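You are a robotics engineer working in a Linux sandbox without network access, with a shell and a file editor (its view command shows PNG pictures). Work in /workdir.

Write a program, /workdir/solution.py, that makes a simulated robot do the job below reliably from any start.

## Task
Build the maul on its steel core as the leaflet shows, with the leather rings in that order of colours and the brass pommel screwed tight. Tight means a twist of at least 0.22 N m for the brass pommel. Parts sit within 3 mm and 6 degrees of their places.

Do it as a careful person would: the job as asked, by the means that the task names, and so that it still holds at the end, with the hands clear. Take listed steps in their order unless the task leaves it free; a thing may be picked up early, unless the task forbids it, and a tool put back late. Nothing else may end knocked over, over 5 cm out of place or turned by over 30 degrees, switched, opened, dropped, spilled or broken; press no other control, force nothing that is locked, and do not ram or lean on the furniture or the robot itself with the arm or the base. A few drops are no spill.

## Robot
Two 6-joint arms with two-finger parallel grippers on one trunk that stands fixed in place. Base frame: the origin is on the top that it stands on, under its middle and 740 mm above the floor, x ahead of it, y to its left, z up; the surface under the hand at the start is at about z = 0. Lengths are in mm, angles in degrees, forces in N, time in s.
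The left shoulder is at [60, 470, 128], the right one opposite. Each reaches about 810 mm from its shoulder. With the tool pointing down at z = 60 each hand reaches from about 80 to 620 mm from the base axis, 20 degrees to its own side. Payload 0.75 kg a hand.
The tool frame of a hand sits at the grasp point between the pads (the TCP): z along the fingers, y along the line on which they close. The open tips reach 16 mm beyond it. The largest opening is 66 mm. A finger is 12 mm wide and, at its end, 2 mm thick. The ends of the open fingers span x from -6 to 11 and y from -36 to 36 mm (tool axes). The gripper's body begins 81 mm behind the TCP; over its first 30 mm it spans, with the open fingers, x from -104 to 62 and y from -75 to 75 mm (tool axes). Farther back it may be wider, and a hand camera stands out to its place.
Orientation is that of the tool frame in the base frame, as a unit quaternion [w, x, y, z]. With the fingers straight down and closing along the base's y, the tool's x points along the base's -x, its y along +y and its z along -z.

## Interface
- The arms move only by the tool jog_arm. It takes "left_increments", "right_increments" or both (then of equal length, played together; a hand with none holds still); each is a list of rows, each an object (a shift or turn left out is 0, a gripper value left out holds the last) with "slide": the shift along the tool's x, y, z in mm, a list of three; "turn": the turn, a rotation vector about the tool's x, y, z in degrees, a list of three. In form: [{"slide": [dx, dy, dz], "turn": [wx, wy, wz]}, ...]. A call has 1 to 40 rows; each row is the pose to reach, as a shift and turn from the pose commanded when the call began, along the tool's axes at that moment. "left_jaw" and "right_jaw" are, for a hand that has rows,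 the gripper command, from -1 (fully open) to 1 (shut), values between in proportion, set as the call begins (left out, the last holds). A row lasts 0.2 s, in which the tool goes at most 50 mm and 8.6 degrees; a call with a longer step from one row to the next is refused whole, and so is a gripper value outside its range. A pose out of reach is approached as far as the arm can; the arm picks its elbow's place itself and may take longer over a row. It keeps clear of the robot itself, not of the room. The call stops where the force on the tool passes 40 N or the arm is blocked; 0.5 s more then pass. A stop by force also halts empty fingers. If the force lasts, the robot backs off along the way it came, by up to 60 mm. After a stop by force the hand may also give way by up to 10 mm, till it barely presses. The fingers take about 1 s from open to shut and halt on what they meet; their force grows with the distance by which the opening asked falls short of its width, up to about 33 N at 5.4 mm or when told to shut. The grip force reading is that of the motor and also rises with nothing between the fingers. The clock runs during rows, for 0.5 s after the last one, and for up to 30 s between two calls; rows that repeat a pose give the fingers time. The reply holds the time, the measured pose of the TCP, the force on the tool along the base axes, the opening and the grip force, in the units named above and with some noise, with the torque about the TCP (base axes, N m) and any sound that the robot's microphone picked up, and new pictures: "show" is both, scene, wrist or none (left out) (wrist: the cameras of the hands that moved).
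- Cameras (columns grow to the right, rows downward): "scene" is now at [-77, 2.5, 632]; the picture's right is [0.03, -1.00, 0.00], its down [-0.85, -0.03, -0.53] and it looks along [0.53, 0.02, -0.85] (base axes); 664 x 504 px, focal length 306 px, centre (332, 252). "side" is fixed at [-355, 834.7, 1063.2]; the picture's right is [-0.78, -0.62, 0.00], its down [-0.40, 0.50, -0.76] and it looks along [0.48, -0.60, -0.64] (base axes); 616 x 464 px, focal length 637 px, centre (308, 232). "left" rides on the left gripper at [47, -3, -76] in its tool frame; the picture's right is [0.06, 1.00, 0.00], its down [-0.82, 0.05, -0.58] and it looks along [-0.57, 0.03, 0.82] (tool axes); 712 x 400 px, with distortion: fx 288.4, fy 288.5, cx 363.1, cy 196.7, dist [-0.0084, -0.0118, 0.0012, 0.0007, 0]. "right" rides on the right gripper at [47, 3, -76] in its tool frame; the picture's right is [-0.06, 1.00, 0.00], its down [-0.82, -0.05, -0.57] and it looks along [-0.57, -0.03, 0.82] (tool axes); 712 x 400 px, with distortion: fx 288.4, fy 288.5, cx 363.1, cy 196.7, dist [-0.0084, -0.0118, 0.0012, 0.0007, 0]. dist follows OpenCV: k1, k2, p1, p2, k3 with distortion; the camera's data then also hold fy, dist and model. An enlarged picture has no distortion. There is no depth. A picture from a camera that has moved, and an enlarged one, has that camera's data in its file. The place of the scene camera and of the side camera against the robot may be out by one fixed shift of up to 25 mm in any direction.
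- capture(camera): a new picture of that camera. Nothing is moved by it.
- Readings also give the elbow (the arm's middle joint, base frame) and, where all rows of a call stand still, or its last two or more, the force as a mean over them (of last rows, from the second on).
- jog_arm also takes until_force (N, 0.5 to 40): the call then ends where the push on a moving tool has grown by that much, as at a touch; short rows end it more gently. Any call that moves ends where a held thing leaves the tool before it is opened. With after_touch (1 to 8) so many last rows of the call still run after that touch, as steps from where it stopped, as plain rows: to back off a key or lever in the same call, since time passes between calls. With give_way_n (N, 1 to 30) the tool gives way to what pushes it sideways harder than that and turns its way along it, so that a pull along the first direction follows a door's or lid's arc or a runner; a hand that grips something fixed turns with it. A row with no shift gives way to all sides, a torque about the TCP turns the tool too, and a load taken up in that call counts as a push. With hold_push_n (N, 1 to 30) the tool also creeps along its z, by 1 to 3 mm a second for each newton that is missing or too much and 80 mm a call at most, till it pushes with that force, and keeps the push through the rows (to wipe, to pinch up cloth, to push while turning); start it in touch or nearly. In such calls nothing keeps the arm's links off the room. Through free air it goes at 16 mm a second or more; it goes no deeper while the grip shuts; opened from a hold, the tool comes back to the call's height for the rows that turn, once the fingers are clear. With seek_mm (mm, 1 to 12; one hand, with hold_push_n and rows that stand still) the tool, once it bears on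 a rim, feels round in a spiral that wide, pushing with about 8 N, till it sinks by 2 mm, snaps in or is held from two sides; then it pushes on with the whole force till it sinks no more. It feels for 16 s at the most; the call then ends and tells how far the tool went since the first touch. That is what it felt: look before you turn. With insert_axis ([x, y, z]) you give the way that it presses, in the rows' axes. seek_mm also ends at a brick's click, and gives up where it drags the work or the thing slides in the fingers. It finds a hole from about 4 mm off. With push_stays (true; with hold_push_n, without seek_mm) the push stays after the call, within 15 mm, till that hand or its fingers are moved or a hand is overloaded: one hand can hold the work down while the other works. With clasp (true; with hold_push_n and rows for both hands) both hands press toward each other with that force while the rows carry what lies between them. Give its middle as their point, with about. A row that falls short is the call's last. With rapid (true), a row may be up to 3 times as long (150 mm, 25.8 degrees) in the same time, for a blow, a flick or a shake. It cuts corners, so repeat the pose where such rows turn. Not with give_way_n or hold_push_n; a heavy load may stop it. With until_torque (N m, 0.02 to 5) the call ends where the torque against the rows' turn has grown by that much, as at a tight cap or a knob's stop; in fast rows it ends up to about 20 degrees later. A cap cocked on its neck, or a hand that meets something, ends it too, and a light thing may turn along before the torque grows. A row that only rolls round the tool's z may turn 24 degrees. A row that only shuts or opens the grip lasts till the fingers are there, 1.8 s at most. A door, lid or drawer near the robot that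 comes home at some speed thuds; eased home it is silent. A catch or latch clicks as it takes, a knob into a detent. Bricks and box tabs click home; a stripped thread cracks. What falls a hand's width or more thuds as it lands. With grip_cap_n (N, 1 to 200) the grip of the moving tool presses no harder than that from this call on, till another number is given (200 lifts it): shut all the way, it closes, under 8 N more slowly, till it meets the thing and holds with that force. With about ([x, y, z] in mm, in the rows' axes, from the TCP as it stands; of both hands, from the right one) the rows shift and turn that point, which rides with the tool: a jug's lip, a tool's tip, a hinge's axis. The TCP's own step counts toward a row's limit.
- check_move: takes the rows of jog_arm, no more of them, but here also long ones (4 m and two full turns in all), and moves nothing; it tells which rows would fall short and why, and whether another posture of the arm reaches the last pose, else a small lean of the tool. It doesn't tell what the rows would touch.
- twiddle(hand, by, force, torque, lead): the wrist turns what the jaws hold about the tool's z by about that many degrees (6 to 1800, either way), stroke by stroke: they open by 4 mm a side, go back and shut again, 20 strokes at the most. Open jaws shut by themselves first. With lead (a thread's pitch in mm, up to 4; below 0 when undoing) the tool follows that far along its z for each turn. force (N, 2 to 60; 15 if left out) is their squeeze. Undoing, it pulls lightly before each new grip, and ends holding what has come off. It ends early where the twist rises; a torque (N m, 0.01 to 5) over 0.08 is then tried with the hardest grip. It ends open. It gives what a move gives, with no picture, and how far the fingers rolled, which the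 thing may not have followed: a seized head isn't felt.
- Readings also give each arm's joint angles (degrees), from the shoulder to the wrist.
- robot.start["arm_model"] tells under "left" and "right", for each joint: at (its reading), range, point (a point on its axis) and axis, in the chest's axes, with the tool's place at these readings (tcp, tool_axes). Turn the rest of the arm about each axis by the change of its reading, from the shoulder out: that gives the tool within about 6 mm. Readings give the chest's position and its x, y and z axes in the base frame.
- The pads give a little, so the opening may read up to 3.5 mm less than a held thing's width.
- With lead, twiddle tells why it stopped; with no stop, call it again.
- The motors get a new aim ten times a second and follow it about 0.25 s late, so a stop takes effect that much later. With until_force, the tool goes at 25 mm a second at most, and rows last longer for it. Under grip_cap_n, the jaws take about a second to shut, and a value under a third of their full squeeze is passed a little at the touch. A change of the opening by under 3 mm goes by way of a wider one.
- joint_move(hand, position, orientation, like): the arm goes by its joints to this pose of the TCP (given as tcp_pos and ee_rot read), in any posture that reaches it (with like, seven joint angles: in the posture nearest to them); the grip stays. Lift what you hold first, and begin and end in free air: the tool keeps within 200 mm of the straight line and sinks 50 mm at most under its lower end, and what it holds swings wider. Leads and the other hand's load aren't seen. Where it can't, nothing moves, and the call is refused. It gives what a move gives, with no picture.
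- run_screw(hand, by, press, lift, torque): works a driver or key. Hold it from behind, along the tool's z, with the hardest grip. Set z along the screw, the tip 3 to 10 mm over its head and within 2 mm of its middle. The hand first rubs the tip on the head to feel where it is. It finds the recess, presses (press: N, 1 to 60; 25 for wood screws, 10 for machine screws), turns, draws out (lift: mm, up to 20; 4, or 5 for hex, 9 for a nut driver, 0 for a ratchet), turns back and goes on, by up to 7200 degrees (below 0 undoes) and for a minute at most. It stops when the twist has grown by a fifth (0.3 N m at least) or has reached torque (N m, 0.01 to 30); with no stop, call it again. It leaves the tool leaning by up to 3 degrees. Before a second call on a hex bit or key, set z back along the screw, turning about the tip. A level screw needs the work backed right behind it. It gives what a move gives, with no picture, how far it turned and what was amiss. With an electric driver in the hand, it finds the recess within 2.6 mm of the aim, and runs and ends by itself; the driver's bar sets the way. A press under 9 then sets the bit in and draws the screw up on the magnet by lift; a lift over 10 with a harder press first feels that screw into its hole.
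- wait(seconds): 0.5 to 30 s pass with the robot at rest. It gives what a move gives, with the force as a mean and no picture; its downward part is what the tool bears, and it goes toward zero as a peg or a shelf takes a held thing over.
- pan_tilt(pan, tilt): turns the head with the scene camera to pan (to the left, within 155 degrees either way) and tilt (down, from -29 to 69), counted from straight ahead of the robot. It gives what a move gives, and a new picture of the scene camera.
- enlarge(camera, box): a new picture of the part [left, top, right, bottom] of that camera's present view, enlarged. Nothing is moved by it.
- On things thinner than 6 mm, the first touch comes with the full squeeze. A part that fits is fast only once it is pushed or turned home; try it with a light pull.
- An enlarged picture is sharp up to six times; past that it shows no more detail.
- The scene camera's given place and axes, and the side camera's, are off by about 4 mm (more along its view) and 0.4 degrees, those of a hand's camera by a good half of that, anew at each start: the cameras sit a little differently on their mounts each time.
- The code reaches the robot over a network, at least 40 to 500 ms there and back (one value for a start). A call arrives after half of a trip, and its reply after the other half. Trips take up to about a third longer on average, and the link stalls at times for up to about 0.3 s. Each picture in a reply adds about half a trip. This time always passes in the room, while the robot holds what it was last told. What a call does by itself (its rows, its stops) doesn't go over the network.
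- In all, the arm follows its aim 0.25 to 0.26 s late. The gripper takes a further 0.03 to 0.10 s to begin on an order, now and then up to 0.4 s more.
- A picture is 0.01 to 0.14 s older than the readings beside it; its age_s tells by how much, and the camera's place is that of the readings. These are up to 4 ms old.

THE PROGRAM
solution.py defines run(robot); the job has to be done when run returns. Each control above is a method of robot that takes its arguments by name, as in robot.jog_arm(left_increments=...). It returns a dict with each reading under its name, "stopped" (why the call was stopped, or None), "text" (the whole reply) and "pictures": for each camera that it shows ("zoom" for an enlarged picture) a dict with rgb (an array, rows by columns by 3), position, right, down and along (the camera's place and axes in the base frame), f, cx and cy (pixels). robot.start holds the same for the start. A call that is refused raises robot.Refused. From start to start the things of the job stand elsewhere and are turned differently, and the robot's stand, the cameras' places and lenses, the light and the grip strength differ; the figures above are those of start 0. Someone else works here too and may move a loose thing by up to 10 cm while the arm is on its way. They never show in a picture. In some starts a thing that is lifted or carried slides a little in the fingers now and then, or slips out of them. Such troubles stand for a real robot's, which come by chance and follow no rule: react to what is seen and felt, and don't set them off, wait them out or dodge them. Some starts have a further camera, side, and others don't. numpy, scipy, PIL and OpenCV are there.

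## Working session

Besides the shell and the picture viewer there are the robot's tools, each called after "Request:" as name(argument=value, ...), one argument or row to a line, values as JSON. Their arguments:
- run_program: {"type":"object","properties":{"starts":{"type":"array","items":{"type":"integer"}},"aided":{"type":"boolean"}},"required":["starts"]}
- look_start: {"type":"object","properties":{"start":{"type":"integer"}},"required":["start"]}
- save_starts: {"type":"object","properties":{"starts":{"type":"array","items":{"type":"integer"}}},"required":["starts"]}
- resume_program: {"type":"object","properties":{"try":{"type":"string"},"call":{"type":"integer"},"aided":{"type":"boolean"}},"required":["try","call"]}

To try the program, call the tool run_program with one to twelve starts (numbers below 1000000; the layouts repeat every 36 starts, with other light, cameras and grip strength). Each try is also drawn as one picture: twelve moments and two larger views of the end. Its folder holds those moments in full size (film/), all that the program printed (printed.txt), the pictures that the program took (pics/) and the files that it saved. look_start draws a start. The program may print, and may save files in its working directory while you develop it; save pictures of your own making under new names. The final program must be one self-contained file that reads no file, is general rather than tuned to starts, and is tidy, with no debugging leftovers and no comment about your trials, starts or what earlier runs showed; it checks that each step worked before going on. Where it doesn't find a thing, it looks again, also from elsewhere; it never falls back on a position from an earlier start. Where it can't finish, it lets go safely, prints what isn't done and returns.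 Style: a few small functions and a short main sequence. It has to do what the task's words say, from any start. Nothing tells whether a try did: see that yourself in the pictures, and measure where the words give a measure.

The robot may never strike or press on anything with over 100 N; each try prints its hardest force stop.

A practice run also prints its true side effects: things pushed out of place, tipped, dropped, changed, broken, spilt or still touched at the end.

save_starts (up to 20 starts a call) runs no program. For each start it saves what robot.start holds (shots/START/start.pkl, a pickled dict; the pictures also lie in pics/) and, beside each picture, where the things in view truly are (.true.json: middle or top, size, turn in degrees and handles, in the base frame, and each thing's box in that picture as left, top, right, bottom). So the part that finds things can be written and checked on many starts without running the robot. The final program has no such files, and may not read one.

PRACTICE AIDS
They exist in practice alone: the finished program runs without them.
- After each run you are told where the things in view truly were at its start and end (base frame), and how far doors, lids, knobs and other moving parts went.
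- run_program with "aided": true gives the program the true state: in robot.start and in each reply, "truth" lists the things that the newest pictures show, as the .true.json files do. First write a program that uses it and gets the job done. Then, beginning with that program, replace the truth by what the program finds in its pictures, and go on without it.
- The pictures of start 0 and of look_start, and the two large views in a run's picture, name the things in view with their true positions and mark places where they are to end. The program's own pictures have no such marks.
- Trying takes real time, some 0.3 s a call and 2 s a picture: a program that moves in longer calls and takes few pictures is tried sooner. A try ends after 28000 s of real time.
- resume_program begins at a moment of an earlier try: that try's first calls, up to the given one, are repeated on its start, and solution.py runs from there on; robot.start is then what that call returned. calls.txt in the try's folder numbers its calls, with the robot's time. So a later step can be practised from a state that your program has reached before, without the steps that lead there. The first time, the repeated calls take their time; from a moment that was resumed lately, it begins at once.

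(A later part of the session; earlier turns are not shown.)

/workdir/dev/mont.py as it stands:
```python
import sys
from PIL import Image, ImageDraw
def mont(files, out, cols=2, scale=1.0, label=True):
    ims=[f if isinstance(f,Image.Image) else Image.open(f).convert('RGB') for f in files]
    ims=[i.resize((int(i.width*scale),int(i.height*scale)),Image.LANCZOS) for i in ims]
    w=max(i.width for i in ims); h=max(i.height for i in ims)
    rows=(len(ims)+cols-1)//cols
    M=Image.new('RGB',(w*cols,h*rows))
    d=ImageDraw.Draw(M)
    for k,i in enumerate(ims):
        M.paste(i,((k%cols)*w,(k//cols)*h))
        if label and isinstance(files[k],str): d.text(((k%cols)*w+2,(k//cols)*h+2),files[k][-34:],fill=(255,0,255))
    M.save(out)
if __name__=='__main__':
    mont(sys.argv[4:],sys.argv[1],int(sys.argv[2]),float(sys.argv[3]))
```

```bash
cd /workdir && cat src/60_work.py src/90_main.py; cat dev/x4.py
```

```text
# -------------------------------------------------------------- getting set

FINGERTIP_HEIGHT = {HEAD: 5, GUARD: -5.3, RING: -5, FERRULE: -3.3, POMMEL: -8}  # above the part's middle
LEAN = 35  # between the fingers and the axis of the part, so that the core passes by the hand


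def hold_for(shape, lean):
    """The tool's pose in the axes of the part that it holds."""
    height = FINGERTIP_HEIGHT[shape] + 12 * np.cos(np.radians(lean)) + 6 * np.sin(np.radians(lean))
    return frame(height * UP) @ spin("y", 180 - lean) @ frame(-PAD)


def opening_for(shape):
    return min(OPEN, 2 * shape.radius + 18)


def backed_off(pose, distance):
    return nudge(pose, distance * unit(UP - axis_of(pose)))


def over_core(bench, hand, height, swivel=0):
    """An upright frame on the core's axis, its x pointing away from the hand's shoulder."""
    return frame((*bench.tip[:2], height)) @ spin("z", bearing(bench.tip - hand.shoulder) + swivel)


def rest_pose(bench, hand):
    return frame(bench.tip) @ spin("z", -80 * hand.sign) @ frame((-300, 0, 60)) @ spin("y", 157)


def watch_poses(bench, hand):
    """Two poses from which the hand looks up at the core's tip, the nearer one first."""
    poses = frame(bench.tip) @ spin("z", np.array([-43, -103]) * hand.sign) @ frame((-150, 0, -45)) @ spin("y", 125)
    return sorted(poses, key=lambda pose: norm(at(pose) - at(hand.pose())))


def find_fingers(hand):
    """Corrects the place of the hand's camera by where it shows the open fingertips. Tells whether it does."""
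    view = hand.look(carry(hand.pose(), 12 * UP)[0], 32)
    guesses = at_depths(view, Thing(FINGERS, hand.pose()), range(-8, 9, 2))
    found = best(fit(view, guess, 5, 0.1) for guess in search(view, guesses, 10, 0.6)[:2])
    if found.score > 0.5:
        hand.lens_fix = inv(found.pose) @ hand.pose() @ hand.lens_fix
    return found.score > 0.5


def onto_thread(view, tip):
    """The tip, slid along the core to the end of the only stretch with cross stripes. These count toward its score."""
    up, heights = axis_of(tip.pose), np.arange(-70, 85, 0.5)
    across = np.outer(np.linspace(-2.5, 2.5, 11), unit(np.cross(up, at(tip.pose) - at(view.pose))))
    strip = cv2.blur(tones(view.colours(at(tip.pose) + np.outer(heights, up)[:, None] + across)), (3, 1))
    change = abs(np.diff(strip.mean(axis=2), axis=0)).mean(axis=1)
    pattern = np.repeat([-0.8, 0, 1, 0, -0.8], [20, 2, 29, 2, 12]) / 29
    stripes = np.correlate(change ** 2 / (change ** 2 + 0.03 ** 2), pattern).clip(0)
    found = [replace(tip, score=0)]
    for peak in find_peaks(stripes, height=stripes.max() / 2, distance=24)[0]:
        slid = fit(view, replace(tip, pose=nudge(tip.pose, heights[peak + 50] * up)), 2, 2, 4)
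        found.append(replace(slid, score=np.sqrt(slid.score * stripes[peak])))
    return best(found)


def find_tip(view, bench, offset=0):
    """The core's tip in this view, sought that far from its place. A short end is found with the parts below it."""
    end = core_end(min(45, TIP_HEIGHT - bench.top - 2))
    below = [(part.shape, at(part.pose)[2] - TIP_HEIGHT, 1) for part in bench.stack if at(part.pose)[2] > 190]
    tip = find(view, Thing(Pile((end, 0, 3), *below), frame(bench.tip + offset)), 20, 2)
    if below:
        closer = search(view, [replace(tip, shape=Pile((end, 0, 3)))], 1.5, 0.3)[0]
        tip = replace(tip, pose=fit(view, closer, 1, 0.1, 3).pose)
    elif unit(at(view.pose) - bench.tip)[2] < 0.45:
        tip = onto_thread(view, tip)
    return as_far_as(view, tip, bench.tip)


def clear_view(hand):
    """Takes the hand out of the scene camera's view, and checks its own camera on the way."""
    lens_known = find_fingers(hand)
    hand.slide(nudge(hand.planned(), 25 * UP))
    hand.travel(frame((260, 540 * hand.sign, 290)) @ spin("y", 180), [], OPEN)
    if not lens_known:
        find_fingers(hand)


def learn_core(bench, hand):
    """Lets the hand learn its sag by looking at the core's tip from the poses in which it will work."""
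    above = over_core(bench, hand, TIP_HEIGHT + 32) @ frame((-15, 0, 0)) @ hold_for(RING, LEAN + 3)
    for pose in (*watch_poses(bench, hand), above, rest_pose(bench, hand)):
        hand.travel(pose, bench.obstacles(hand))
        view = hand.look(bench.tip - 8 * UP, 62)
        tip = best(find_tip(view, bench, offset) for offset in grid((-30, 0, 30), (-30, 0)) @ (view.pose[:3, 0], UP))
        if tip.score > 0.5:
            hand.learn_sag(tip, frame(bench.tip))


def get_set(robot):
    """Reads the leaflet, finds the board and the parts, and gets to know the hands."""
    rig = Rig(robot)
    hands = [Hand(rig, "left"), Hand(rig, "right")]
    for hand in hands:
        clear_view(hand)
    bench = Bench(Head(rig), hands)
    bench.survey(bench.head, 96)
    for hand in hands:
        learn_core(bench, hand)
    return bench


# ------------------------------------------------------------------ picking

def next_part(bench):
    """The part for the next step. A ring is told by its colour, so all that are left are sought first."""
    step = bench.step
    alike = {k for k in range(step, len(STEPS)) if STEPS[k] is STEPS[step]}
    for margin, camera in [(96, bench.head), *itertools.product((200, 300), (bench.head, *bench.hands))]:
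        bench.survey(camera, margin)
        if alike <= set(bench.loose()):
            break
    if step not in bench.loose():
        raise Setback(f"the {STEPS[step].name} is not to be seen")
    return bench.loose()[step]


def strain_of(joints):
    """How awkward the posture is: the wrist rolled far or nearly straight, the elbow nearly straight."""
    elbow, roll, bend, twist = joints.T[2:]
    return abs(roll) / 25 + abs(twist) / 60 + np.maximum(25 - bend, 0) / 3 + np.maximum(70 - elbow, 0) / 4


def best_grasp(bench, hand, part, lean):
    """The merit, the tool pose and the clearance of this hand's best grasp with that lean, or None."""
    hold, hull, half = hold_for(part.shape, lean), hand_hull(opening_for(part.shape)), part.shape.half
    goals = part.pose @ spin("z", np.arange(0, 360, 10)) @ hold
    goals = goals[axis_of(goals)[:, 2] < -0.4]
    elbow = hand.joints(over_core(bench, hand, TIP_HEIGHT + 45 + half) @ hold)[2]
    if not len(goals) or elbow < JOINT_RANGE[0, 2] + 6:
        return None
    joints = hand.joints(np.array([backed_off(goals, distance) for distance in (0, 15, 45)]))
    gaps = hand.clearance(joints, hull, bench.obstacles(hand)).min(axis=0)
    room = hand.clearance(joints, hull[hull[:, 2] < -20], bench.obstacles(hand)).min(axis=0)
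    merit = np.minimum(room, 12) / 3 + 10 * np.minimum(gaps - 1, 0)
    merit -= strain_of(joints[0]) + max(52 - elbow, 0) / 4 + abs(lean - LEAN) / 5
    steep_mouth = inv(hold_for(part.shape, lean - 3)) @ frame(-half * UP)
    merit -= np.clip(drop_of(bench, hand, steep_mouth) - 25, 0, 40) / 5
    merit -= sum(5 * (norm(at((goals - earlier) @ frame(-60 * UP)), axis=1) < 25) for earlier in bench.grasps)
    return merit.max(), goals[merit.argmax()], gaps[merit.argmax()]


def plan_grasp(bench, part):
    """The hand and the tool pose that take the part best, and not in a way that has failed before."""
    ways_up = [part, replace(part, pose=part.pose @ spin("x", 180))][:1 + part.shape.either_way]
    options = []
    for lean, hand, way_up in itertools.product((LEAN, 40, 45, 25, 50, 55, 15, 65, 75), bench.hands, ways_up):
        if any(option[0] > 4 - abs(lean - LEAN) / 5 for option in options):
            break
        if grasp := best_grasp(bench, hand, way_up, lean):
            options.append((*grasp, hand))
    _, goal, gap, hand = max(options, key=lambda option: option[0], default=(0, None, -99, None))
    if gap < -5:
        raise Setback(f"no hand can take the {part.shape.name} where it lies")
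    return hand, goal


def sight_part(hand, part, reach):
    """The part as the hand's own camera shows it."""
    view = hand.look(at(part.pose), np.hypot(part.shape.radius, part.shape.half) + reach)
    seen = find(view, part, reach, 5)
    return seen if seen.score > 0.5 else best([seen, find(view, part, reach, 14)])


def pick(bench, part):
    """Takes the part and lifts it. Returns the hand that holds it."""
    hand, goal = plan_grasp(bench, part)
    hand.travel(backed_off(goal, 45), bench.obstacles(hand), opening_for(part.shape))
    bench.forget(part)
    hold, missed_before = inv(part.pose) @ goal, any(norm(at(goal - earlier)) < 15 for earlier in bench.grasps)
    bench.grasps.append(goal)
    for reach, distance in ((40 if missed_before else 20, 20), (8, 0)):
        seen = sight_part(hand, part, reach)
        if seen.score < 0.35:
            raise Setback(f"the {part.shape.name} is not where it was")
        if tilt_between(seen.pose, part.pose) > 5 and axis_of(part.pose)[2] < 0.99:
            part = replace(part, pose=nudge(part.pose, turn=swing(axis_of(part.pose), axis_of(seen.pose))))
        hand.learn_sag(seen, part.pose, 3 if part.shape is POMMEL else 1)
        hand.settle(backed_off(part.pose @ hold, distance), np.array([1.2, 1.2, 0.8]) + distance / 5)
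    hand.source = hand.pose()
    width = hand.grip(0)
    hand.load = replace(part, pose=inv(hand.source) @ part.pose)
    if not -5 < width - 2 * part.shape.radius < 2:
        hand.grip(opening_for(part.shape))
    hand.slide(backed_off(hand.source, 45))
    if hand.load is None:
        raise Setback(f"the fingers did not take the {part.shape.name} squarely")
    check_load(hand)
    return hand


def check_load(hand):
    """Looks how the part lies in the fingers."""
    seen = sight_part(hand, hand.held(), 10)
    if seen.score < 0.3:
        raise Setback(f"the {seen.shape.name} has shifted in the fingers")
    hand.load = replace(seen, pose=inv(hand.pose()) @ seen.pose)


# ---------------------------------------------------------------- threading

def mouth_of(load):
    """The middle of the held part's lower face in the tool's axes, z up its bore, x the way that the fingers lean."""
    z = -axis_of(load.pose) * np.sign(load.pose[2, 2] + load.pose[0, 2])
    x = unit(UP - z[2] * z)
    mouth = frame(at(load.pose) - load.shape.half * z)
    mouth[:3, :3] = np.transpose([x, np.cross(z, x), z])
    return mouth


def holding_at(bench, hand, height, swivel=0):
    """The tool's pose that holds the part upright on the core's axis, its lower face at that height."""
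    return over_core(bench, hand, height, swivel) @ inv(mouth_of(hand.load))


def hover(bench, hand, height, within):
    """Holds the part that high over the core's tip."""
    hand.settle(holding_at(bench, hand, TIP_HEIGHT + height), (within, within, 2.5), point=at(mouth_of(hand.load)))


def sight_over_core(bench, hand):
    """Corrects the pose of the held part by how the other hand sees it against the core's tip, from two sides."""
    watcher, eyes, rays, normals = bench.other(hand), [], [], []
    for pose in watch_poses(bench, watcher):
        watcher.travel(pose, bench.obstacles(watcher))
        tool, part = hand.pose(), hand.held()
        low, high = bench.tip - 42 * UP, at(part.pose) + (part.shape.half + 20) * UP
        view = watcher.look((low + high) / 2, norm(high - low) / 2)
        tip = find_tip(view, bench)
        seen = find(view, replace(part, pose=nudge(part.pose, at(tip.pose) - bench.tip)), 15, 4)
        if tip.score < 0.3 or seen.score < 0.3:
            raise Setback(f"the {part.shape.name} does not show over the core")
        fix = frame(bench.tip, swing(axis_of(tip.pose), UP)) @ frame(-at(tip.pose))
        eyes.append(at(fix @ view.pose))
        rays.append(at(fix @ seen.pose) - eyes[-1])
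        normals.append(np.cross(rays[-1], axis_of(fix @ seen.pose)))
    axis = np.cross(*normals)
    normals = np.vstack([unit(np.array(normals)), unit(np.cross(normals, rays)) / 10])
    place = np.linalg.lstsq(normals, (normals * np.tile(eyes, (2, 1))).sum(axis=1))[0]
    if norm(place - at(part.pose)) > 20:
        raise Setback(f"the two looks at the {part.shape.name} do not agree")
    hand.load = replace(part, pose=inv(tool) @ frame(place, swing(UP, axis * axis[2])))


def sight_pommel(bench, hand, gap):
    """The ferrule as this hand sees it, and the gap between it and the pommel, which is about as given."""
    view, ferrule, rise = hand.look(bench.tip - 10 * UP, 40), bench.stacked(8), FERRULE.half + POMMEL.half
    below = (RING, -RING.half - FERRULE.half, 1), (FERRULE, 0, 1)
    rough = frame(at(find(view, replace(ferrule, shape=Pile(*below, (POMMEL, rise + gap, 1))), 12, 2).pose))
    ferrule = find(view, Thing(Pile(*below), rough), 4, 2)
    pommel = find(view, Thing(POMMEL, nudge(rough, (rise + gap) * UP)), 7, 2)
    if ferrule.score < 0.22 or pommel.score < 0.3:
        raise Setback("the pommel does not show on the core")
    for _ in range(3):
        pommel = as_far_as(view, pommel, carry(ferrule.pose, (rise + gap) * UP)[0])
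        gap = at(inv(ferrule.pose) @ pommel.pose)[2] - rise
    return ferrule, gap


def start_pommel(bench, hand):
    """Sets the pommel on the tip, with a rub if need be, and starts its thread. Tells whether it has sunk on."""
    hand.slide(holding_at(bench, hand, TIP_HEIGHT - 9), 2)
    inward, outward = (within_room(hand, holding_at(bench, hand, TIP_HEIGHT - 7, swivels), [bench.leaflet])
                       for swivels in (np.arange(0, -46, -5), np.arange(0, 16, 5)))
    for rub in (False, True):
        if rub:
            hand.play([*inward, *inward[::-1], *outward])
        if sight_pommel(bench, bench.other(hand), THREAD_GAP + 1)[1] < THREAD_GAP + 1.3:
            if hand.reading("gripper_width") > 2 * POMMEL.radius - 3.5:
                hand.play(inward)
            return True
    return False


def enter(bench, hand, aside):
    """Sets the held part over the core's tip, aiming that far beside its bore. Tells whether the tip has gone in."""
    closed = hand.load.shape is POMMEL
    for height, within in ((26, 3), (10, 0.7))[:1 + closed]:
        hover(bench, hand, height, within)
        sight_over_core(bench, hand)
    hand.load.pose = hand.load.pose @ frame((*aside, 0))
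    if closed:
        hover(bench, hand, 2.5, 0.35)
        return start_pommel(bench, hand)
    hover(bench, hand, 4, 0.6)
    hand.slide(holding_at(bench, hand, TIP_HEIGHT - 15), 4)
    return at(hand.pose() @ mouth_of(hand.load))[2] < TIP_HEIGHT - 8


def thread(bench, hand):
    """Gets the held part onto the core, leads it down as far as it slides and the hand has room, and lets go."""
    hand.travel(holding_at(bench, hand, TIP_HEIGHT + 45), bench.obstacles(hand))
    for aside in (0, 0), (0, 0), (1, 0), (-1, 0), (0, 1), (0, -1):
        if enter(bench, hand, aside):
            break
        hand.slide(holding_at(bench, hand, TIP_HEIGHT + 42), 6)
    else:
        raise Setback(f"the {hand.load.shape.name} does not go onto the core")
    if hand.load.shape is not POMMEL:
        hand.settle(lowest_hold(bench, hand, mouth_of(hand.load)), (3, 3, 7), (0.4, 0.6, 0.85))
    hand.grip(opening_for(hand.load.shape))


def lowest_hold(bench, hand, mouth):
    """The tool's pose when it has slid the part with this mouth as far down the core as it can."""
    heights = np.linspace(TIP_HEIGHT - 15, max(bench.top + 2, 45), 80)
    poses = np.array([over_core(bench, hand, height) for height in heights]) @ inv(mouth)
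    return hand.pose(within_room(hand, poses, bench.obstacles(hand))[-1])


def drop_of(bench, hand, mouth):
    """How far the part with this mouth would have to slide on by itself."""
    return at(lowest_hold(bench, hand, mouth) @ mouth)[2] - bench.top


def within_room(hand, poses, obstacles):
    """The joint angles for these poses, for as long as the body of the hand keeps clear of the obstacles."""
    joints, hull = hand.joints(poses), hand_hull(OPEN)
    free = hand.clearance(joints[1:], hull[hull[:, 2] < -70], obstacles) > 3
    return joints[:1 + np.cumprod(free).sum()]


def standing_place(bench, hand):
    """The tool's pose that stands its part on a free spot of the board, on its rim if the hand needs the room."""
    hull, obstacles, rim = hand.hull(), bench.obstacles(hand), frame((hand.load.shape.radius, 0, 0))
    choices = grid((-60, 0, 60), range(-250, 251, 25), range(0, 360, 30), range(0, 41, 10))
    spots, tips = bench.board.pose @ frame(choices[:, :3] * (1, 1, 0), choices[:, :3] * UP), choices[:, 3]
    poses = spots @ rim @ spin("y", tips) @ inv(mouth_of(hand.load) @ rim)
    joints = hand.joints(np.array([poses, backed_off(poses, 45)]))
    free = [thing.shape.distance(at(inv(thing.pose) @ spots)) - 50 for thing in obstacles if thing is not bench.board]
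    room = np.min([*free, *hand.clearance(joints, hull[hull[:, 2] < -70], obstacles), joints[0, :, 4]], axis=0)
    effort = norm(at(poses) - at(hand.pose()), axis=1) / 15 + abs(joints[0, :, 3]) / 10 + tips / 2
    return poses[np.argmax(np.minimum(room, 20) - effort)]


def stand_back(bench):
    """Puts down what a hand still holds, and takes both hands out of the view."""
    for hand in sorted(bench.hands, key=lambda hand: norm((at(hand.pose()) - bench.tip)[:2])):
        at_core = norm((at(hand.pose()) - bench.tip)[:2]) < 25
        if hand.load:
            if at_core:
                hand.slide(holding_at(bench, hand, TIP_HEIGHT + 42), 6)
            hand.travel(backed_off(hand.source, 45), bench.obstacles(hand))
            hand.settle(nudge(hand.source, 2 * UP), 2)
            hand.grip(opening_for(hand.load.shape))
            hand.slide(backed_off(hand.source, 45))
        elif at_core:
            if not hand.opening:
                hand.grip(opening_for(POMMEL))
            hand.slide(nudge(hand.planned(), 40 * UP - 70 * unit(axis_of(hand.pose()) * (1, 1, 0))))
        hand.travel(rest_pose(bench, hand), bench.obstacles(hand), OPEN)


def right_core(bench, axis):
    """Takes hold of the core, which has jammed in its socket with that axis, and sets it upright."""
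    hand, foot = bench.nearer_hand(), frame(at(bench.board.pose))
    upright = over_core(bench, hand, TIP_HEIGHT - 33) @ spin("y", 125) @ frame(10 * UP)
    aslant = foot @ frame(turn=swing(UP, axis)) @ inv(foot) @ upright
    leaning = column(bench.tip, 50, TIP_HEIGHT + 20)
    hand.travel(backed_off(aslant, 100), [leaning, *bench.obstacles(hand)], OPEN)
    hand.settle(aslant, 3)
    hand.grip(0)
    hand.settle(upright, 3)


# ----------------------------------------------------------------- screwing

TIGHT = 0.22  # N m


def round_pommel(bench, hand, gap, swivel):
    """The tool's pose with its very tips at the pommel's flutes, since they pass on the most twist."""
    return over_core(bench, hand, height_of(9) + gap + 9, swivel) @ spin("y", 135) @ frame((-PAD[0], 0, -8))


def swivel_to(bench, hand, gap, end, pace=7.5, **options):
    """Swings the hand round the core's axis."""
    start = (bearing(axis_of(hand.planned())) - bearing(bench.tip - hand.shoulder) + 180) % 360 - 180
    swivels = np.linspace(start, end, int(abs(end - start) / pace) + 2)[1:]
    hand.play(hand.joints(round_pommel(bench, hand, gap, swivels)), **options)


def stroke(bench, hand, gap, sweep):
    """Takes the pommel, turns it clockwise and lets go. Returns the twist read at the end, or infinity at a stop."""
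    swivel_to(bench, hand, gap, sweep - 55)
    hand.take_stock()
    hand.settle(round_pommel(bench, hand, gap, sweep - 55), 2.5, ())
    if abs(hand.grip(0) - 2 * POMMEL.radius) > 5:
        raise Setback("the fingers missed the pommel")
    swivel_to(bench, hand, gap - 1, -55, 2 + sweep / 22, until_torque=1.4 * TIGHT)
    twist = np.inf if "torque" in (hand.stopped or "") else hand.reading("ft_torque")[2]
    hand.grip(opening_for(POMMEL))
    return twist


def reach_round_pommel(bench, hand):
    """Sets the open fingers round the pommel and learns the sag along their stroke. Returns the gap under it."""
    gap = THREAD_GAP
    start, pommel = round_pommel(bench, hand, gap, 0), Thing(POMMEL, nudge(bench.stack[-1].pose, gap * UP))
    hand.travel(backed_off(start, 55), bench.obstacles(hand), opening_for(POMMEL))
    seen = sight_part(hand, pommel, 15)
    if seen.score < 0.3:
        raise Setback("the pommel does not show on the core")
    hand.learn_sag(seen, pommel.pose, 3)
    hand.settle(start, 3)
    for swivel in (0, -50, 60):
        swivel_to(bench, hand, gap, swivel)
        ferrule, gap = sight_pommel(bench, hand, gap)
        hand.learn_sag(ferrule, bench.stack[-2].pose, 1)
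    return gap


def screw_down(bench):
    """Runs the pommel down in long strokes, then in short ones till three in a row find it tight, and one more."""
    hand = bench.nearer_hand()
    gap, friction, firm = reach_round_pommel(bench, hand), [0.2], 0
    for count in range(1, 46):
        sweep = 20 if firm else 36 if gap < 0.9 else 120
        twist = stroke(bench, hand, gap, sweep)
        firm = firm + 1 if twist > np.median(friction) + TIGHT else 0
        if not firm:
            friction.append(twist)
            gap = max(gap - PITCH * sweep / 360, 0)
        if firm >= 3 or count % 5 == 0:
            gap = max(sight_pommel(bench, hand, gap)[1], 0)
        if firm >= 3 and gap < 1.5:
            stroke(bench, hand, gap, 36)
            return
    raise Setback("the pommel does not come tight")


# --------------------------------------------------------------------- main

def attempt(action, bench, *more):
    """Runs the action. Tells whether it went without a setback."""
    try:
        action(bench, *more)
        return True
    except (Setback, bench.head.rig.robot.Refused) as setback:
        print(f"Setback: {setback}.")
        return False


def add_part(bench):
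    """Threads the next part. If it lies so that the hand could not lead it down the core, it is first stood up."""
    hand = pick(bench, next_part(bench))
    if drop_of(bench, hand, mouth_of(hand.load)) < 60:
        thread(bench, hand)
    else:
        hand.source = standing_place(bench, hand)


def clear_hands(bench):
    """Empties the hands and takes them away. A part that cannot go back where it lay is stood on a free spot."""
    for _ in range(3):
        if attempt(stand_back, bench):
            return
        for hand in bench.hands:
            if hand.load:
                hand.source = standing_place(bench, hand)
    raise Setback("the hands cannot get clear")


def tidy_up(bench):
    """Clears the hands away and sees to it that the core stands upright."""
    for _ in range(4):
        clear_hands(bench)
        bench.follow_board()
        axis = bench.core_axis()
        if norm(swing(UP, axis)) < 4:
            return
        print("Setback: the core stands aslant.")
        attempt(right_core, bench, axis)
    clear_hands(bench)
    raise Setback("the core does not stay upright")


def stack_parts(bench):
    for shape in STEPS:
        for _ in range(5):
            attempt(add_part, bench)
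            tidy_up(bench)
            if bench.check_stack():
                break
        else:
            raise Setback(f"the {shape.name} cannot be got onto the core")


def tighten(bench):
    for _ in range(3):
        tight = attempt(screw_down, bench)
        tidy_up(bench)
        if tight:
            return
    raise Setback("the pommel cannot be screwed tight")


def run(robot):
    bench = None
    try:
        bench = get_set(robot)
        stack_parts(bench)
        tighten(bench)
        print("The maul is built.")
    except (Setback, robot.Refused) as setback:
        left = [f"fit the {shape.name}" for shape in STEPS[bench.step if bench else 0:]]
        print(f"Stopped: {setback}. Still to do: {', '.join([*left, 'screw the pommel tight'])}.")


import pickle,time
np.set_printoptions(precision=1, suppress=True, linewidth=220)
def log(*a):
    with open('log.txt', 'a') as f: print(*a, file=f)
NAMES = {'head': 'maul head', 'leather ring': 'leather grip ring'}
K=[0]
def init(s,view,board,margin,hiding,_f=Chart.__init__):
    _f(s,view,board,margin,hiding); K[0]+=1
    im=s.rgb.copy(); im[~s.shown]//=2; im[~s.shown,2]=120
    cv2.imwrite(f'c{K[0]}.png',np.vstack([im[...,::-1],np.dstack(3*[np.uint8(s.odd*600)])]))
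def run(robot):
    b=get_set(robot); T=robot.capture(camera='scene')['truth']
    log('axis',b.core_axis()*57.3); b.follow_board()
    keep=list(b.finds)
    for margin,cam in itertools.product((200,300),(b.head,*b.hands)):
        b.finds=[] if margin==200 and cam is not b.head else list(keep); n=len(b.finds); t=time.process_time()
        b.survey(cam,margin); out=[]
        for m in b.finds:
            if any(m is k for k in keep): continue
            s=max(range(10),key=lambda s:b.merit(m,s)); p=m[STEPS[s]]
            d,name=min((norm(at(p.pose)-t['centre']),t['name']) for t in T if 'centre' in t and 'cloth' not in t['name'])
            ok=d<20 and name==NAMES.get(p.shape.name,p.shape.name)
            out.append(f'{s}:{d:.0f}mm/{b.merit(m,s):.1f}' if ok else f'FALSE{s}{at(p.pose).round()}/{b.merit(m,s):.1f}/s{p.score:.2f}'+(f'({name})' if d<30 else ''))
        log(margin,getattr(cam,'side','head'),'kept',sum(any(m is k for k in keep) for m in b.finds),'of',n,*out,f'{time.process_time()-t:.0f}s')
```

```bash
cd /workdir && cat src/40_arm.py src/42_hand.py; ls runs/047_start22 runs/047_start22/pics | head -30; ls runs/047_start22/pics | wc -l
```

```text
# -------------------------------------------------------------------- arms

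UPPER_ARM, FOREARM, WRIST_TO_TCP, ELBOW_KINK = 305.9, 300.0, 199.75, 11.23


def arm_pose(shoulder, joints):
    """The tool's pose at these joint angles."""
    q = np.moveaxis(joints, -1, 0)
    return (frame(shoulder) @ spin("z", q[0]) @ spin("y", q[1] + ELBOW_KINK) @ frame(UPPER_ARM * UP)
            @ spin("y", q[2] - ELBOW_KINK) @ frame(FOREARM * UP)
            @ spin("z", q[3]) @ spin("y", q[4]) @ spin("z", q[5]) @ frame(WRIST_TO_TCP * UP))


def arm_joints(shoulder, pose):
    """The joint angles for this tool pose, elbow up; toward a pose beyond its reach the arm stretches out."""
    wrist = at(pose) - WRIST_TO_TCP * axis_of(pose) - shoulder
    cosine = ((wrist ** 2).sum(axis=-1) - UPPER_ARM ** 2 - FOREARM ** 2) / (2 * UPPER_ARM * FOREARM)
    bend = np.arccos(np.clip(cosine, -1, 0.951))
    lean = (np.arctan2(norm(wrist[..., :2], axis=-1), wrist[..., 2])
            - np.arctan2(FOREARM * np.sin(bend), UPPER_ARM + FOREARM * np.cos(bend)))
    rest = inv(spin("z", bearing(wrist)) @ spin("y", np.degrees(lean + bend))) @ pose
    return np.stack([bearing(wrist), np.degrees(lean) - ELBOW_KINK, np.degrees(bend) + ELBOW_KINK,
                     bearing(axis_of(rest)), np.degrees(np.arccos(np.clip(rest[..., 2, 2], -1, 1))),
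                     bearing(rest[..., 2, :2] * (-1, 1))], axis=-1)


JOINT_RANGE = np.array([(-150, -60, 30, -140, 12, -165), (150, 65, 168, 140, 120, 165)])
FRICTION = np.array([(-0.13, -1.15, -0.75, -0.2, -0.45, -0.2),  # by how much a joint trails its aim, either way
                     (0.13, 0.8, 0.2, 0.2, 0.05, 0.2)])
DROOP = np.array([0, 0.2, 0, 0, 2.3, 0])
OPEN, PAD = 66, np.array([2.5, 0, 4])


def hand_hull(opening):
    """Points on the skin of a hand, in its tool axes."""
    parts = [grid((-24, 0, 24), np.linspace(-77, 77, 9), (-80, -108)),
             grid((-35, 0, 35), (-35, 0, 35), (-130, -160, -190, -220)),
             grid((44, 64), (-11, 11), (-94, -80)), grid([55], (-11, 11), [-71])]
    parts += [grid([x], (-22, 0, 22), [z]) for x, z in
              ((-36, -84), (-42, -112), (-60, -112), (-78, -102), (-97, -90), (-112, -118), (-75, -140))]
    for back in (0, 8, 16, 28, 41, 56, 71, 86):
        wide, outer = min(6 + 0.31 * back, 28), opening / 2 + min(3 + 0.35 * back, 26)
        inner = opening / 2 + 0.1 * back
        parts.append(grid(PAD[0] + np.array([-wide, 0, wide]), (-outer, -inner, inner, outer), [16 - back]))
    return np.vstack(parts)


def camera_pose(picture):
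    pose = np.eye(4)
    pose[:3] = np.transpose([picture[key] for key in ("right", "down", "along", "position")])
    return pose


class Rig:
    """The robot and its newest readings."""

    def __init__(self, robot):
        self.robot, self.readings = robot, dict(robot.start)

    def call(self, control, **arguments):
        reply = getattr(self.robot, control)(**arguments)
        self.readings.update(reply)
        return reply

    def close_up(self, camera, pose, fix, point, radius):
        """An enlarged view of all within radius of the point. fix takes the camera's given pose to its true one."""
        lens = self.robot.start["pictures"][camera]
        size = np.array(lens["rgb"].shape[1::-1])
        local = carry(inv(fix @ pose), point)[0]
        half = size / 2 * np.clip(2 * radius * lens["f"] / abs(local[2]) / size[1], 1 / 6, 1)
        middle = np.clip((lens["cx"], lens["cy"]) + lens["f"] * local[:2] / local[2], half, size - half)
        zoom = self.call("enlarge", camera=camera, box=np.r_[middle - half, middle + half].tolist())["pictures"]["zoom"]
        return View(zoom["rgb"], fix @ camera_pose(zoom), zoom["f"], (zoom["cx"], zoom["cy"]))


class Head:
    """The scene camera. fix takes its given pose to its true one."""

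    def __init__(self, rig):
        self.rig, self.fix = rig, np.eye(4)
        self.given = self.pan = None

    def turn(self, pan):
        if pan != self.pan:
            self.pan, self.given = pan, camera_pose(self.rig.call("pan_tilt", pan=pan, tilt=54)["pictures"]["scene"])

    def look(self, point, radius):
        return self.rig.close_up("scene", self.given, self.fix, point, radius)


class Hand:
    """One arm. Its joints truly stand off their readings by a sag, which it learns from what it sees."""

    def __init__(self, rig, side):
        self.rig, self.side, self.sign = rig, side, 1 if side == "left" else -1
        self.shoulder = np.add(rig.readings["chest position"], rig.readings["arm_model"][side]["point"][1])
        self.lens = inv(self.read_pose()) @ camera_pose(rig.readings["pictures"][side])
        self.lens_fix, self.sags, self.friction = np.eye(4), [], FRICTION
        self.opening, self.load, self.source, self.stopped = OPEN, None, None, None
        self.aim_afresh()
        if np.allclose(self.aim[:3, :3], np.diag([-1, 1, -1]), atol=0.03):
            self.aim[:3, :3] = np.diag([-1, 1, -1])

    def aim_afresh(self):
        self.aim, self.plan = self.read_pose(), self.joints(self.read_pose())
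        self.lead = np.zeros(6)

    def pin_aim(self):
        """Tells the arm its aim outright, since rows count from it and a row that fell short has moved it."""
        with suppress(self.rig.robot.Refused):
            self.rig.call("joint_move", hand=self.side, position=at(self.aim).tolist(),
                          orientation=np.roll(Rotation.from_matrix(self.aim[:3, :3]).as_quat(), 1).tolist(),
                          like=self.reading("joint angles").tolist())

    def reading(self, name):
        return np.array(self.rig.readings[f"{self.side}_{name}"])

    def read_pose(self):
        joints = np.delete(self.reading("joint angles"), 2) * (-self.sign, 1, 1, -self.sign, 1, -self.sign)
        pose = arm_pose(self.shoulder, joints)
        return nudge(pose, self.reading("tcp_pos") - at(pose))

    def sag(self, joints):
        """The sag in this posture, from the nearest postures in which it was learnt."""
        if not self.sags:
            return DROOP
        postures, sags = np.moveaxis(self.sags, 1, 0)
        return np.average(sags, axis=0, weights=(9 + ((postures - joints) ** 2).sum(axis=1)) ** -2.0)

    def true_joints(self, read):
        return read + self.sag(read + self.sag(read))

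    def joints(self, pose=None):
        return self.true_joints(self.joints(self.read_pose())) if pose is None else arm_joints(self.shoulder, pose)

    def pose(self, joints=None):
        return arm_pose(self.shoulder, self.joints() if joints is None else joints)

    def planned(self):
        return self.pose(self.true_joints(self.plan))

    def held(self):
        return replace(self.load, pose=self.pose() @ self.load.pose)

    def look(self, point, radius):
        read = self.read_pose()
        return self.rig.close_up(self.side, read @ self.lens, self.pose() @ self.lens_fix @ inv(read), point, radius)

    def learn_sag(self, seen, true, tilt_doubt=0.5):
        """Corrects the sag so that the thing that the hand has seen comes to lie at its true pose."""
        joints, relative = self.joints(), inv(self.pose()) @ seen.pose
        spread, noise = np.diag([1, 1, 1, 2, 2, 2]), np.diag([0.01] * 3 + [tilt_doubt ** 2] * 3)
        noise[3:, 3:] += 4 * seen.doubt[3:, 3:]
        for _ in range(2):
            poses = self.pose(joints + np.vstack([np.zeros(6), 0.1 * np.eye(6)])) @ relative
            misses = np.c_[at(true) - at(poses), np.degrees(np.cross(axis_of(poses), axis_of(true)))]
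            rates = 10 * (misses[0] - misses[1:]).T
            joints = joints + spread @ rates.T @ np.linalg.solve(rates @ spread @ rates.T + noise, misses[0])
            noise[3:, 3:] *= 100
        self.sags = [entry for entry in self.sags if norm(entry[0] - joints) > 18]
        self.sags.append((joints, joints - self.joints(self.read_pose())))

    def jog(self, steps, opening, options):
        """Sends these steps as rows. Tells whether they were run to the end."""
        if opening is not None:
            self.opening, options = opening, {**options, f"{self.side}_jaw": float(1 - 2 * opening / OPEN)}
        rows = [{"slide": at(step).tolist(), "turn": turn_of(step).tolist()} for step in steps]
        reply = self.rig.call("jog_arm", **{f"{self.side}_increments": rows}, **options)
        self.aim, self.stopped = self.aim @ steps[-1], reply["stopped"]
        if self.stopped or "out of reach" in reply["text"]:
            self.aim_afresh()
            if "now the measured one" not in reply["text"]:
                self.pin_aim()
        if self.load and self.reading("gripper_width") < 6:
            lost, self.load = self.load, None
            raise Setback(f"the {lost.shape.name} slipped out of the fingers")
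        return not self.stopped

    def grip(self, opening):
        """Opens or shuts the fingers where the hand is. Returns the width between them."""
        self.load = None
        self.jog([np.eye(4)], opening, {})
        return float(self.reading("gripper_width"))

    def play(self, path, opening=None, ahead=6, **options):
        """Runs through these joint angles, each joint aimed ahead by its friction. Tells whether it got through."""
        aims = [self.aim]
        for joints in np.clip(path, *JOINT_RANGE):
            joints = joints - self.sag(joints)
            self.lead, self.plan = np.clip(self.lead + ahead * (joints - self.plan), *self.friction), joints
            step = inv(aims[-1]) @ self.pose(joints + self.lead)
            count = int(max(norm(at(step)) / 49, norm(turn_of(step)) / 8.3)) + 1
            aims += [aims[-1] @ frame(at(step) * k / count, turn_of(step) * k / count) for k in range(1, count + 1)]
        return all(self.jog(inv(self.aim) @ aims[k:k + 40], opening, options) for k in range(1, len(aims), 40))

    def slide(self, goal, step=12, **options):
        start = self.planned()
        count = int(max(norm(at(goal) - at(start)), 5 * norm(turn_of(goal @ inv(start)))) / step) + 1
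        return self.play(self.joints(between(start, goal, np.arange(1, count + 1) / count)), **options)

    def shove(self, shift, step=8):
        """Shifts the aim without turning it at all, which is the most exact way to make a short move."""
        count = int(norm(shift) / step) + 1
        aims = nudge(self.aim, np.outer(np.arange(1, count + 3).clip(max=count) / count, shift))
        self.plan = self.joints(aims[-1]) - self.lead
        return self.jog(inv(self.aim) @ aims, None, {})

    def take_stock(self, before=None):
        """Plans on from where the joints stand. Their trail since they left the angles before tells their friction."""
        joints = self.joints(self.read_pose())
        pushed = self.lead == self.friction
        self.plan, self.lead = joints, np.clip(self.plan + self.lead - joints, -4, 4)
        ways, width = np.array([[-1], [1]]), FRICTION[1] - FRICTION[0]
        edges = self.friction
        if before is not None:
            moved = ways * (joints - before) > 0.04
            edges = np.where(pushed, self.lead + 0.05 * ways * width * ~moved, edges)
            edges = np.where(ways * (joints - before) > 0.25, self.lead, edges)
        self.friction = self.lead + ways * np.clip(ways * (edges - self.lead), 0, width)

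    def settle(self, goal, within, shares=(0.5, 0.7), point=PAD):
        """Closes in on the goal in ever shorter steps, till this point of the tool is within so many mm of it."""
        for share in (*shares, 1, 1, 1, 0):
            miss = (carry(goal, point) - carry(self.pose(), point))[0]
            if norm(miss / within) < 1 or not share:
                return norm(miss / within) < 3
            before = self.joints(self.read_pose())
            if not (self.slide(nudge(goal, (share - 1) * miss), 8) if norm(miss) > 15 else self.shove(share * miss)):
                return False
            self.take_stock(before)

    def hull(self):
        if self.load is None:
            return hand_hull(max(self.opening, 40))
        return np.vstack([hand_hull(2 * self.load.shape.radius), carry(self.load.pose, self.load.shape.corners)])

    def clearance(self, joints, hull, obstacles):
        """How far the hand and forearm stay from all obstacles; below 0 also where a joint is out of range."""
        poses = self.pose(joints)
        elbow = frame(self.shoulder) @ spin("z", joints[..., 0]) @ spin("y", joints[..., 1] + ELBOW_KINK)
        elbow, wrist = carry(elbow, UPPER_ARM * UP[None]), carry(poses, -WRIST_TO_TCP * UP[None])
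        points = np.concatenate([carry(poses, hull), wrist + np.linspace(0, 1, 12)[:, None] * (elbow - wrist)], -2)
        margins = np.r_[np.clip(0.08 * (16 - hull[:, 2]), 0, 12), [45] * 12]
        gaps = points[..., 2]
        for thing in obstacles:
            gaps = np.minimum(gaps, thing.shape.distance((points - at(thing.pose)) @ thing.pose[:3, :3]))
        in_range = ((joints > JOINT_RANGE[0]) & (joints < JOINT_RANGE[1])).all(axis=-1)
        return np.where(in_range, (gaps - margins).min(axis=-1), -99)

    def by_joints(self, start, end):
        poses = self.pose(np.linspace(start, end, 6))
        steps = inv(poses[:-1]) @ poses[1:]
        count = int(5 * max(norm(at(steps), axis=1).max() / 18, norm(turn_of(steps), axis=1).max() / 3.6)) + 1
        return np.linspace(start, end, count + 1)[1:]

    def route(self, goal, obstacles):
        """Joint angles that lead to the goal by the shortest detour that keeps clear of the obstacles."""
        start, end, hull = self.true_joints(self.plan), self.joints(goal), self.hull()
        rng = np.random.default_rng(0)
        shares = rng.uniform((0, 0.5), (0.5, 1), (250, 2))[..., None]
        detours = rng.normal((0, -8, -4, 0, 4, 0), (10, 15, 15, 8, 15, 8), (250, 6)) * np.linspace(0, 2, 250)[:, None]
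        choice = (-12, None)
        for vias in start + shares * (end - start) + detours[:, None]:
            if self.clearance(np.linspace(*vias, 5), hull, obstacles).min() < 0:
                continue
            path = np.vstack([self.by_joints(*ends) for ends in itertools.pairwise([start, *vias, end])])
            gaps = self.clearance(np.clip(path, *JOINT_RANGE + [[0.1], [-0.1]]), hull, obstacles)
            rise = 3 * np.arange(len(path))
            spare = (gaps - np.minimum(25, np.minimum(gaps[0] + rise, gaps[-1] + rise[::-1]))).min()
            choice = max(choice, (spare, path), key=lambda entry: entry[0])
            if spare > -2:
                break
        if choice[1] is None:
            raise Setback(f"the {self.side} hand finds no clear way")
        return choice[1]

    def travel(self, goal, obstacles, opening=None):
        """Goes to the goal round the obstacles, and once more slowly if it is stopped."""
        for pace in (2, 1):
            if abs(self.joints(goal) - self.joints()).max() < 3 and opening in (None, self.opening):
                return
            path, self.friction = self.route(goal, obstacles), (self.friction + FRICTION) / 2
            if self.play([path[0], *path[pace:-2:pace], *path[-2:], path[-1]], opening):
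                return self.take_stock()
        raise Setback(f"the {self.side} hand is held up")
runs/047_start22:
calls.txt
film
film.png
log.txt
pics
printed.txt
solution.py

runs/047_start22/pics:
000_left.json
000_left.png
000_right.json
000_right.png
000_scene.json
000_scene.png
000_side.json
000_side.png
001_zoom.json
001_zoom.png
005_zoom.json
005_zoom.png
009_scene.json
009_scene.png
010_zoom.json
010_zoom.png
011_zoom.json
011_zoom.png
012_zoom.json
012_zoom.png
356
```

```bash
cd /workdir && cat dev/logw.py; ls runs/047_start27/*.png; python3 dev/mont.py /tmp/m.png 3 0.8 runs/047_start27/c[2-7].png
```

```text
# ---- development logging
import re, pickle, time, sys, traceback
np.set_printoptions(precision=1, suppress=True, linewidth=220)
G = {'t': 0, 'n': 0, 'truth': [], 'pic': 0, 'cam': ''}
NAMES = {'head': 'maul head', 'leather ring': 'leather grip ring'}
def log(*a):
    with open('log.txt', 'a') as f: print(f"{G['n']:4d} {G['t']:6.1f}", *a, file=f)
def save(view, things, text):
    im = view.rgb.copy()
    for t, col in zip(things, itertools.cycle([(255, 0, 255), (0, 255, 255), (255, 255, 0)])):
        for u, v in view.outline(t, 40)[1]:
            if 0 <= u < im.shape[1] - 1 and 0 <= v < im.shape[0] - 1: cv2.circle(im, (int(u * 16), int(v * 16)), 14, col, -1, cv2.LINE_AA, 4)
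    G['pic'] += 1; text = f"{G['pic']} {text}"
    cv2.putText(im, text, (3, 22), 0, .8, (0, 0, 0), 4); cv2.putText(im, text, (3, 22), 0, .8, (255, 255, 0), 2)
    cv2.imwrite(f"d{G['pic']:03d}.jpg", im[..., ::-1])
def core():
    c = [t for t in G['truth'] if t['name'] == 'maul core']
    return f"core tilt {c[0].get('tilt')}" if c else ''
def _call(self, control, _f=Rig.call, **k):
    if control == 'joint_move': log('   PIN')
    try: r = _f(self, control, **k)
    except self.robot.Refused as e: log('   REFUSED', e); raise
    G['n'] += 1; G['t'] = r.get('t', G['t'])
    if control == 'enlarge': G['truth'] = r.get('truth') or []; G['cam'] = k['camera']
    if r.get('stopped'): log('   STOP', r['stopped'][:150], [s for s in ('left', 'right') if s + '_increments' in k])
    for l in r.get('text', '').splitlines():
        if control != 'enlarge' and not re.match(r'(t|left_[\w ]+|right_[\w ]+|chest \w+|head pan, tilt|\w+ joints allow.*|stops so far):|stopped', l): log('   TEXT', l[:200])
    return r
Rig.call = _call
def find(view, thing, reach, tilt_doubt, _f=find):
    t0 = time.process_time(); s = _f(view, thing, reach, tilt_doubt); name = getattr(thing.shape, 'name', 'tip')
    who = sys._getframe(1).f_code.co_name + '<' + sys._getframe(2).f_code.co_name
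    tr = [t for t in G['truth'] if t['name'] == NAMES.get(name, name) and 'centre' in t]; e = ''
    if tr:
        t = min(tr, key=lambda t: norm(at(s.pose) - t['centre'])); e = f"true {np.array(t['centre'])} tilt {t.get('tilt')}"
    save(view, [s], f"{G['cam']} {name} {s.score:.2f}")
    if KEEP: pickle.dump((cv2.imencode('.png', view.rgb)[1], view.pose, view.focal, view.centre, name, thing.pose, s.pose, reach, tilt_doubt, who, G['truth'], len(G['b'].stack) if 'b' in G else 0), open(f"v{G['pic']:03d}.pkl", 'wb'))
    log(f"     d{G['pic']:03d} {who} {G['cam']} {name} {s.score:.2f} exp {at(thing.pose)} off {at(s.pose) - at(thing.pose)} {tilt_between(s.pose, thing.pose):.1f}", e, core(), f'{time.process_time() - t0:.1f}s')
    return s
def wrap(owner, name, after):
    f = owner[name] if isinstance(owner, dict) else getattr(owner, name)
    def g(*a, **k):
        try: r = f(*a, **k)
        except Setback as e: log('  SETBACK in', name, e); raise
        m = after(r, *a, **k)
        if m: log(' ', name, *m)
        return r
    owner.__setitem__(name, g) if isinstance(owner, dict) else setattr(owner, name, g)
def _survey(r, b, cam, margin):
    G['b'] = b
    return (getattr(cam, 'side', 'head'), margin, b.tip, len(b.finds), {s: (at(p.pose).round().astype(int).tolist(), round(np.degrees(np.arccos(axis_of(p.pose)[2]))), round(float(b.merit({p.shape: p}, s)), 1)) for s, p in b.loose().items()})
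wrap(Bench, 'survey', _survey)
wrap(Bench, 'check_stack', lambda r, b: (r, len(b.stack), core()))
wrap(Hand, 'learn_sag', lambda r, h, *a: (h.side, h.sags[-1][0].round(), h.sags[-1][1]))
wrap(Hand, 'grip', lambda r, h, o: (h.side, o, r, h.reading('finger_force')))
wrap(Hand, 'settle', lambda r, h, goal, within, shares=0, point=PAD: (h.side, r, (carry(goal, point) - carry(h.pose(), point))[0], f'{tilt_between(goal, h.pose()):.1f}'))
def _travel(r, h, goal, *a):
    e = at(h.pose()) - at(goal); t = norm(turn_of(h.pose() @ inv(goal)))
    return (norm(e) > 10 or t > 2) and ('OFF', h.side, e, round(t, 1))
wrap(Hand, 'travel', _travel)
g = globals()
wrap(g, 'find_fingers', lambda r, h: (h.side, r, at(h.lens_fix)))
wrap(g, 'get_set', lambda b, r: (b.tip, at(b.leaflet.pose)))
wrap(g, 'plan_grasp', lambda r, b, p: ('=====', len(b.stack), p.shape.name, r[0].side, r[0].joints(r[1]).round(), 'lean', round(np.degrees(np.arccos(abs(axis_of(r[1]) @ axis_of(p.pose)))))))
wrap(g, 'check_load', lambda r, h: (at(mouth_of(h.load)), axis_of(mouth_of(h.load)) * 57.3))
wrap(g, 'sight_over_core', lambda r, b, h: (at(mouth_of(h.load)), axis_of(mouth_of(h.load)) * 57.3, 'now', at(h.held().pose)))
wrap(g, 'sight_pommel', lambda r, b, h, gap: (round(gap, 1), '->', round(r[1], 1)))
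wrap(g, 'enter', lambda r, b, h, aside: (r, aside, at(h.pose() @ mouth_of(h.load)) - b.tip, h.reading('wrist_force')))
wrap(g, 'thread', lambda r, b, h: (at(h.pose()) - (*b.tip[:2], b.top), h.reading('wrist_force')))
wrap(g, 'swivel_to', lambda r, b, h, gap, end, pace=0, **k: k and (r, end, h.reading('ft_torque').round(2).tolist(), h.reading('wrist_force')))
def yaws(h):
    if not h.rig.robot.start.get('truth'): return ''
    tr = h.rig.robot.capture(camera=h.side).get('truth') or []; G['n'] += 1
    return [(t['name'][-7:], t.get('yaw'), t.get('tilt')) for t in tr if t['name'] in ('brass pommel', 'ferrule', 'maul core')]
wrap(g, 'stroke', lambda r, b, h, gap, sweep: (sweep < 100 or np.isinf(r)) and (sweep, r, yaws(h)))
def _post(r, b):
    global TIGHT
    h = min(b.hands, key=lambda hand: norm(b.tip - hand.shoulder))
    if POST and h.rig.robot.start.get('truth'):
        log('  POST'); TIGHT = 2
        for k in range(2): stroke(b, h, 0, 16)
wrap(g, 'screw_down', _post)
POST = True
for n in ('next_part', 'pick', 'stand_back', 'screw_down', 'standing_place'): wrap(g, n, lambda *a: ('ok',))
def run(robot, _f=run):
    t0 = time.time()
    try: _f(robot)
    except Exception: log(traceback.format_exc()); print('CRASH')
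    log('END real', round(time.time() - t0), 'cpu', round(time.process_time()))
KEEP = True
runs/047_start27/film.pngTraceback (most recent call last):
  File "/workdir/dev/mont.py", line 15, in <module>
    mont(sys.argv[4:],sys.argv[1],int(sys.argv[2]),float(sys.argv[3]))
    ~~~~^^^^^^^^^^^^^^^^^^^^^^^^^^^^^^^^^^^^^^^^^^^^^^^^^^^^^^^^^^^^^^
  File "/workdir/dev/mont.py", line 4, in mont
    ims=[f if isinstance(f,Image.Image) else Image.open(f).convert('RGB') for f in files]
                                             ~~~~~~~~~~^^^
    fp = builtins.open(filename, "rb")
FileNotFoundError: [Errno 2] No such file or directory: 'runs/047_start27/c[2-7].png'
```

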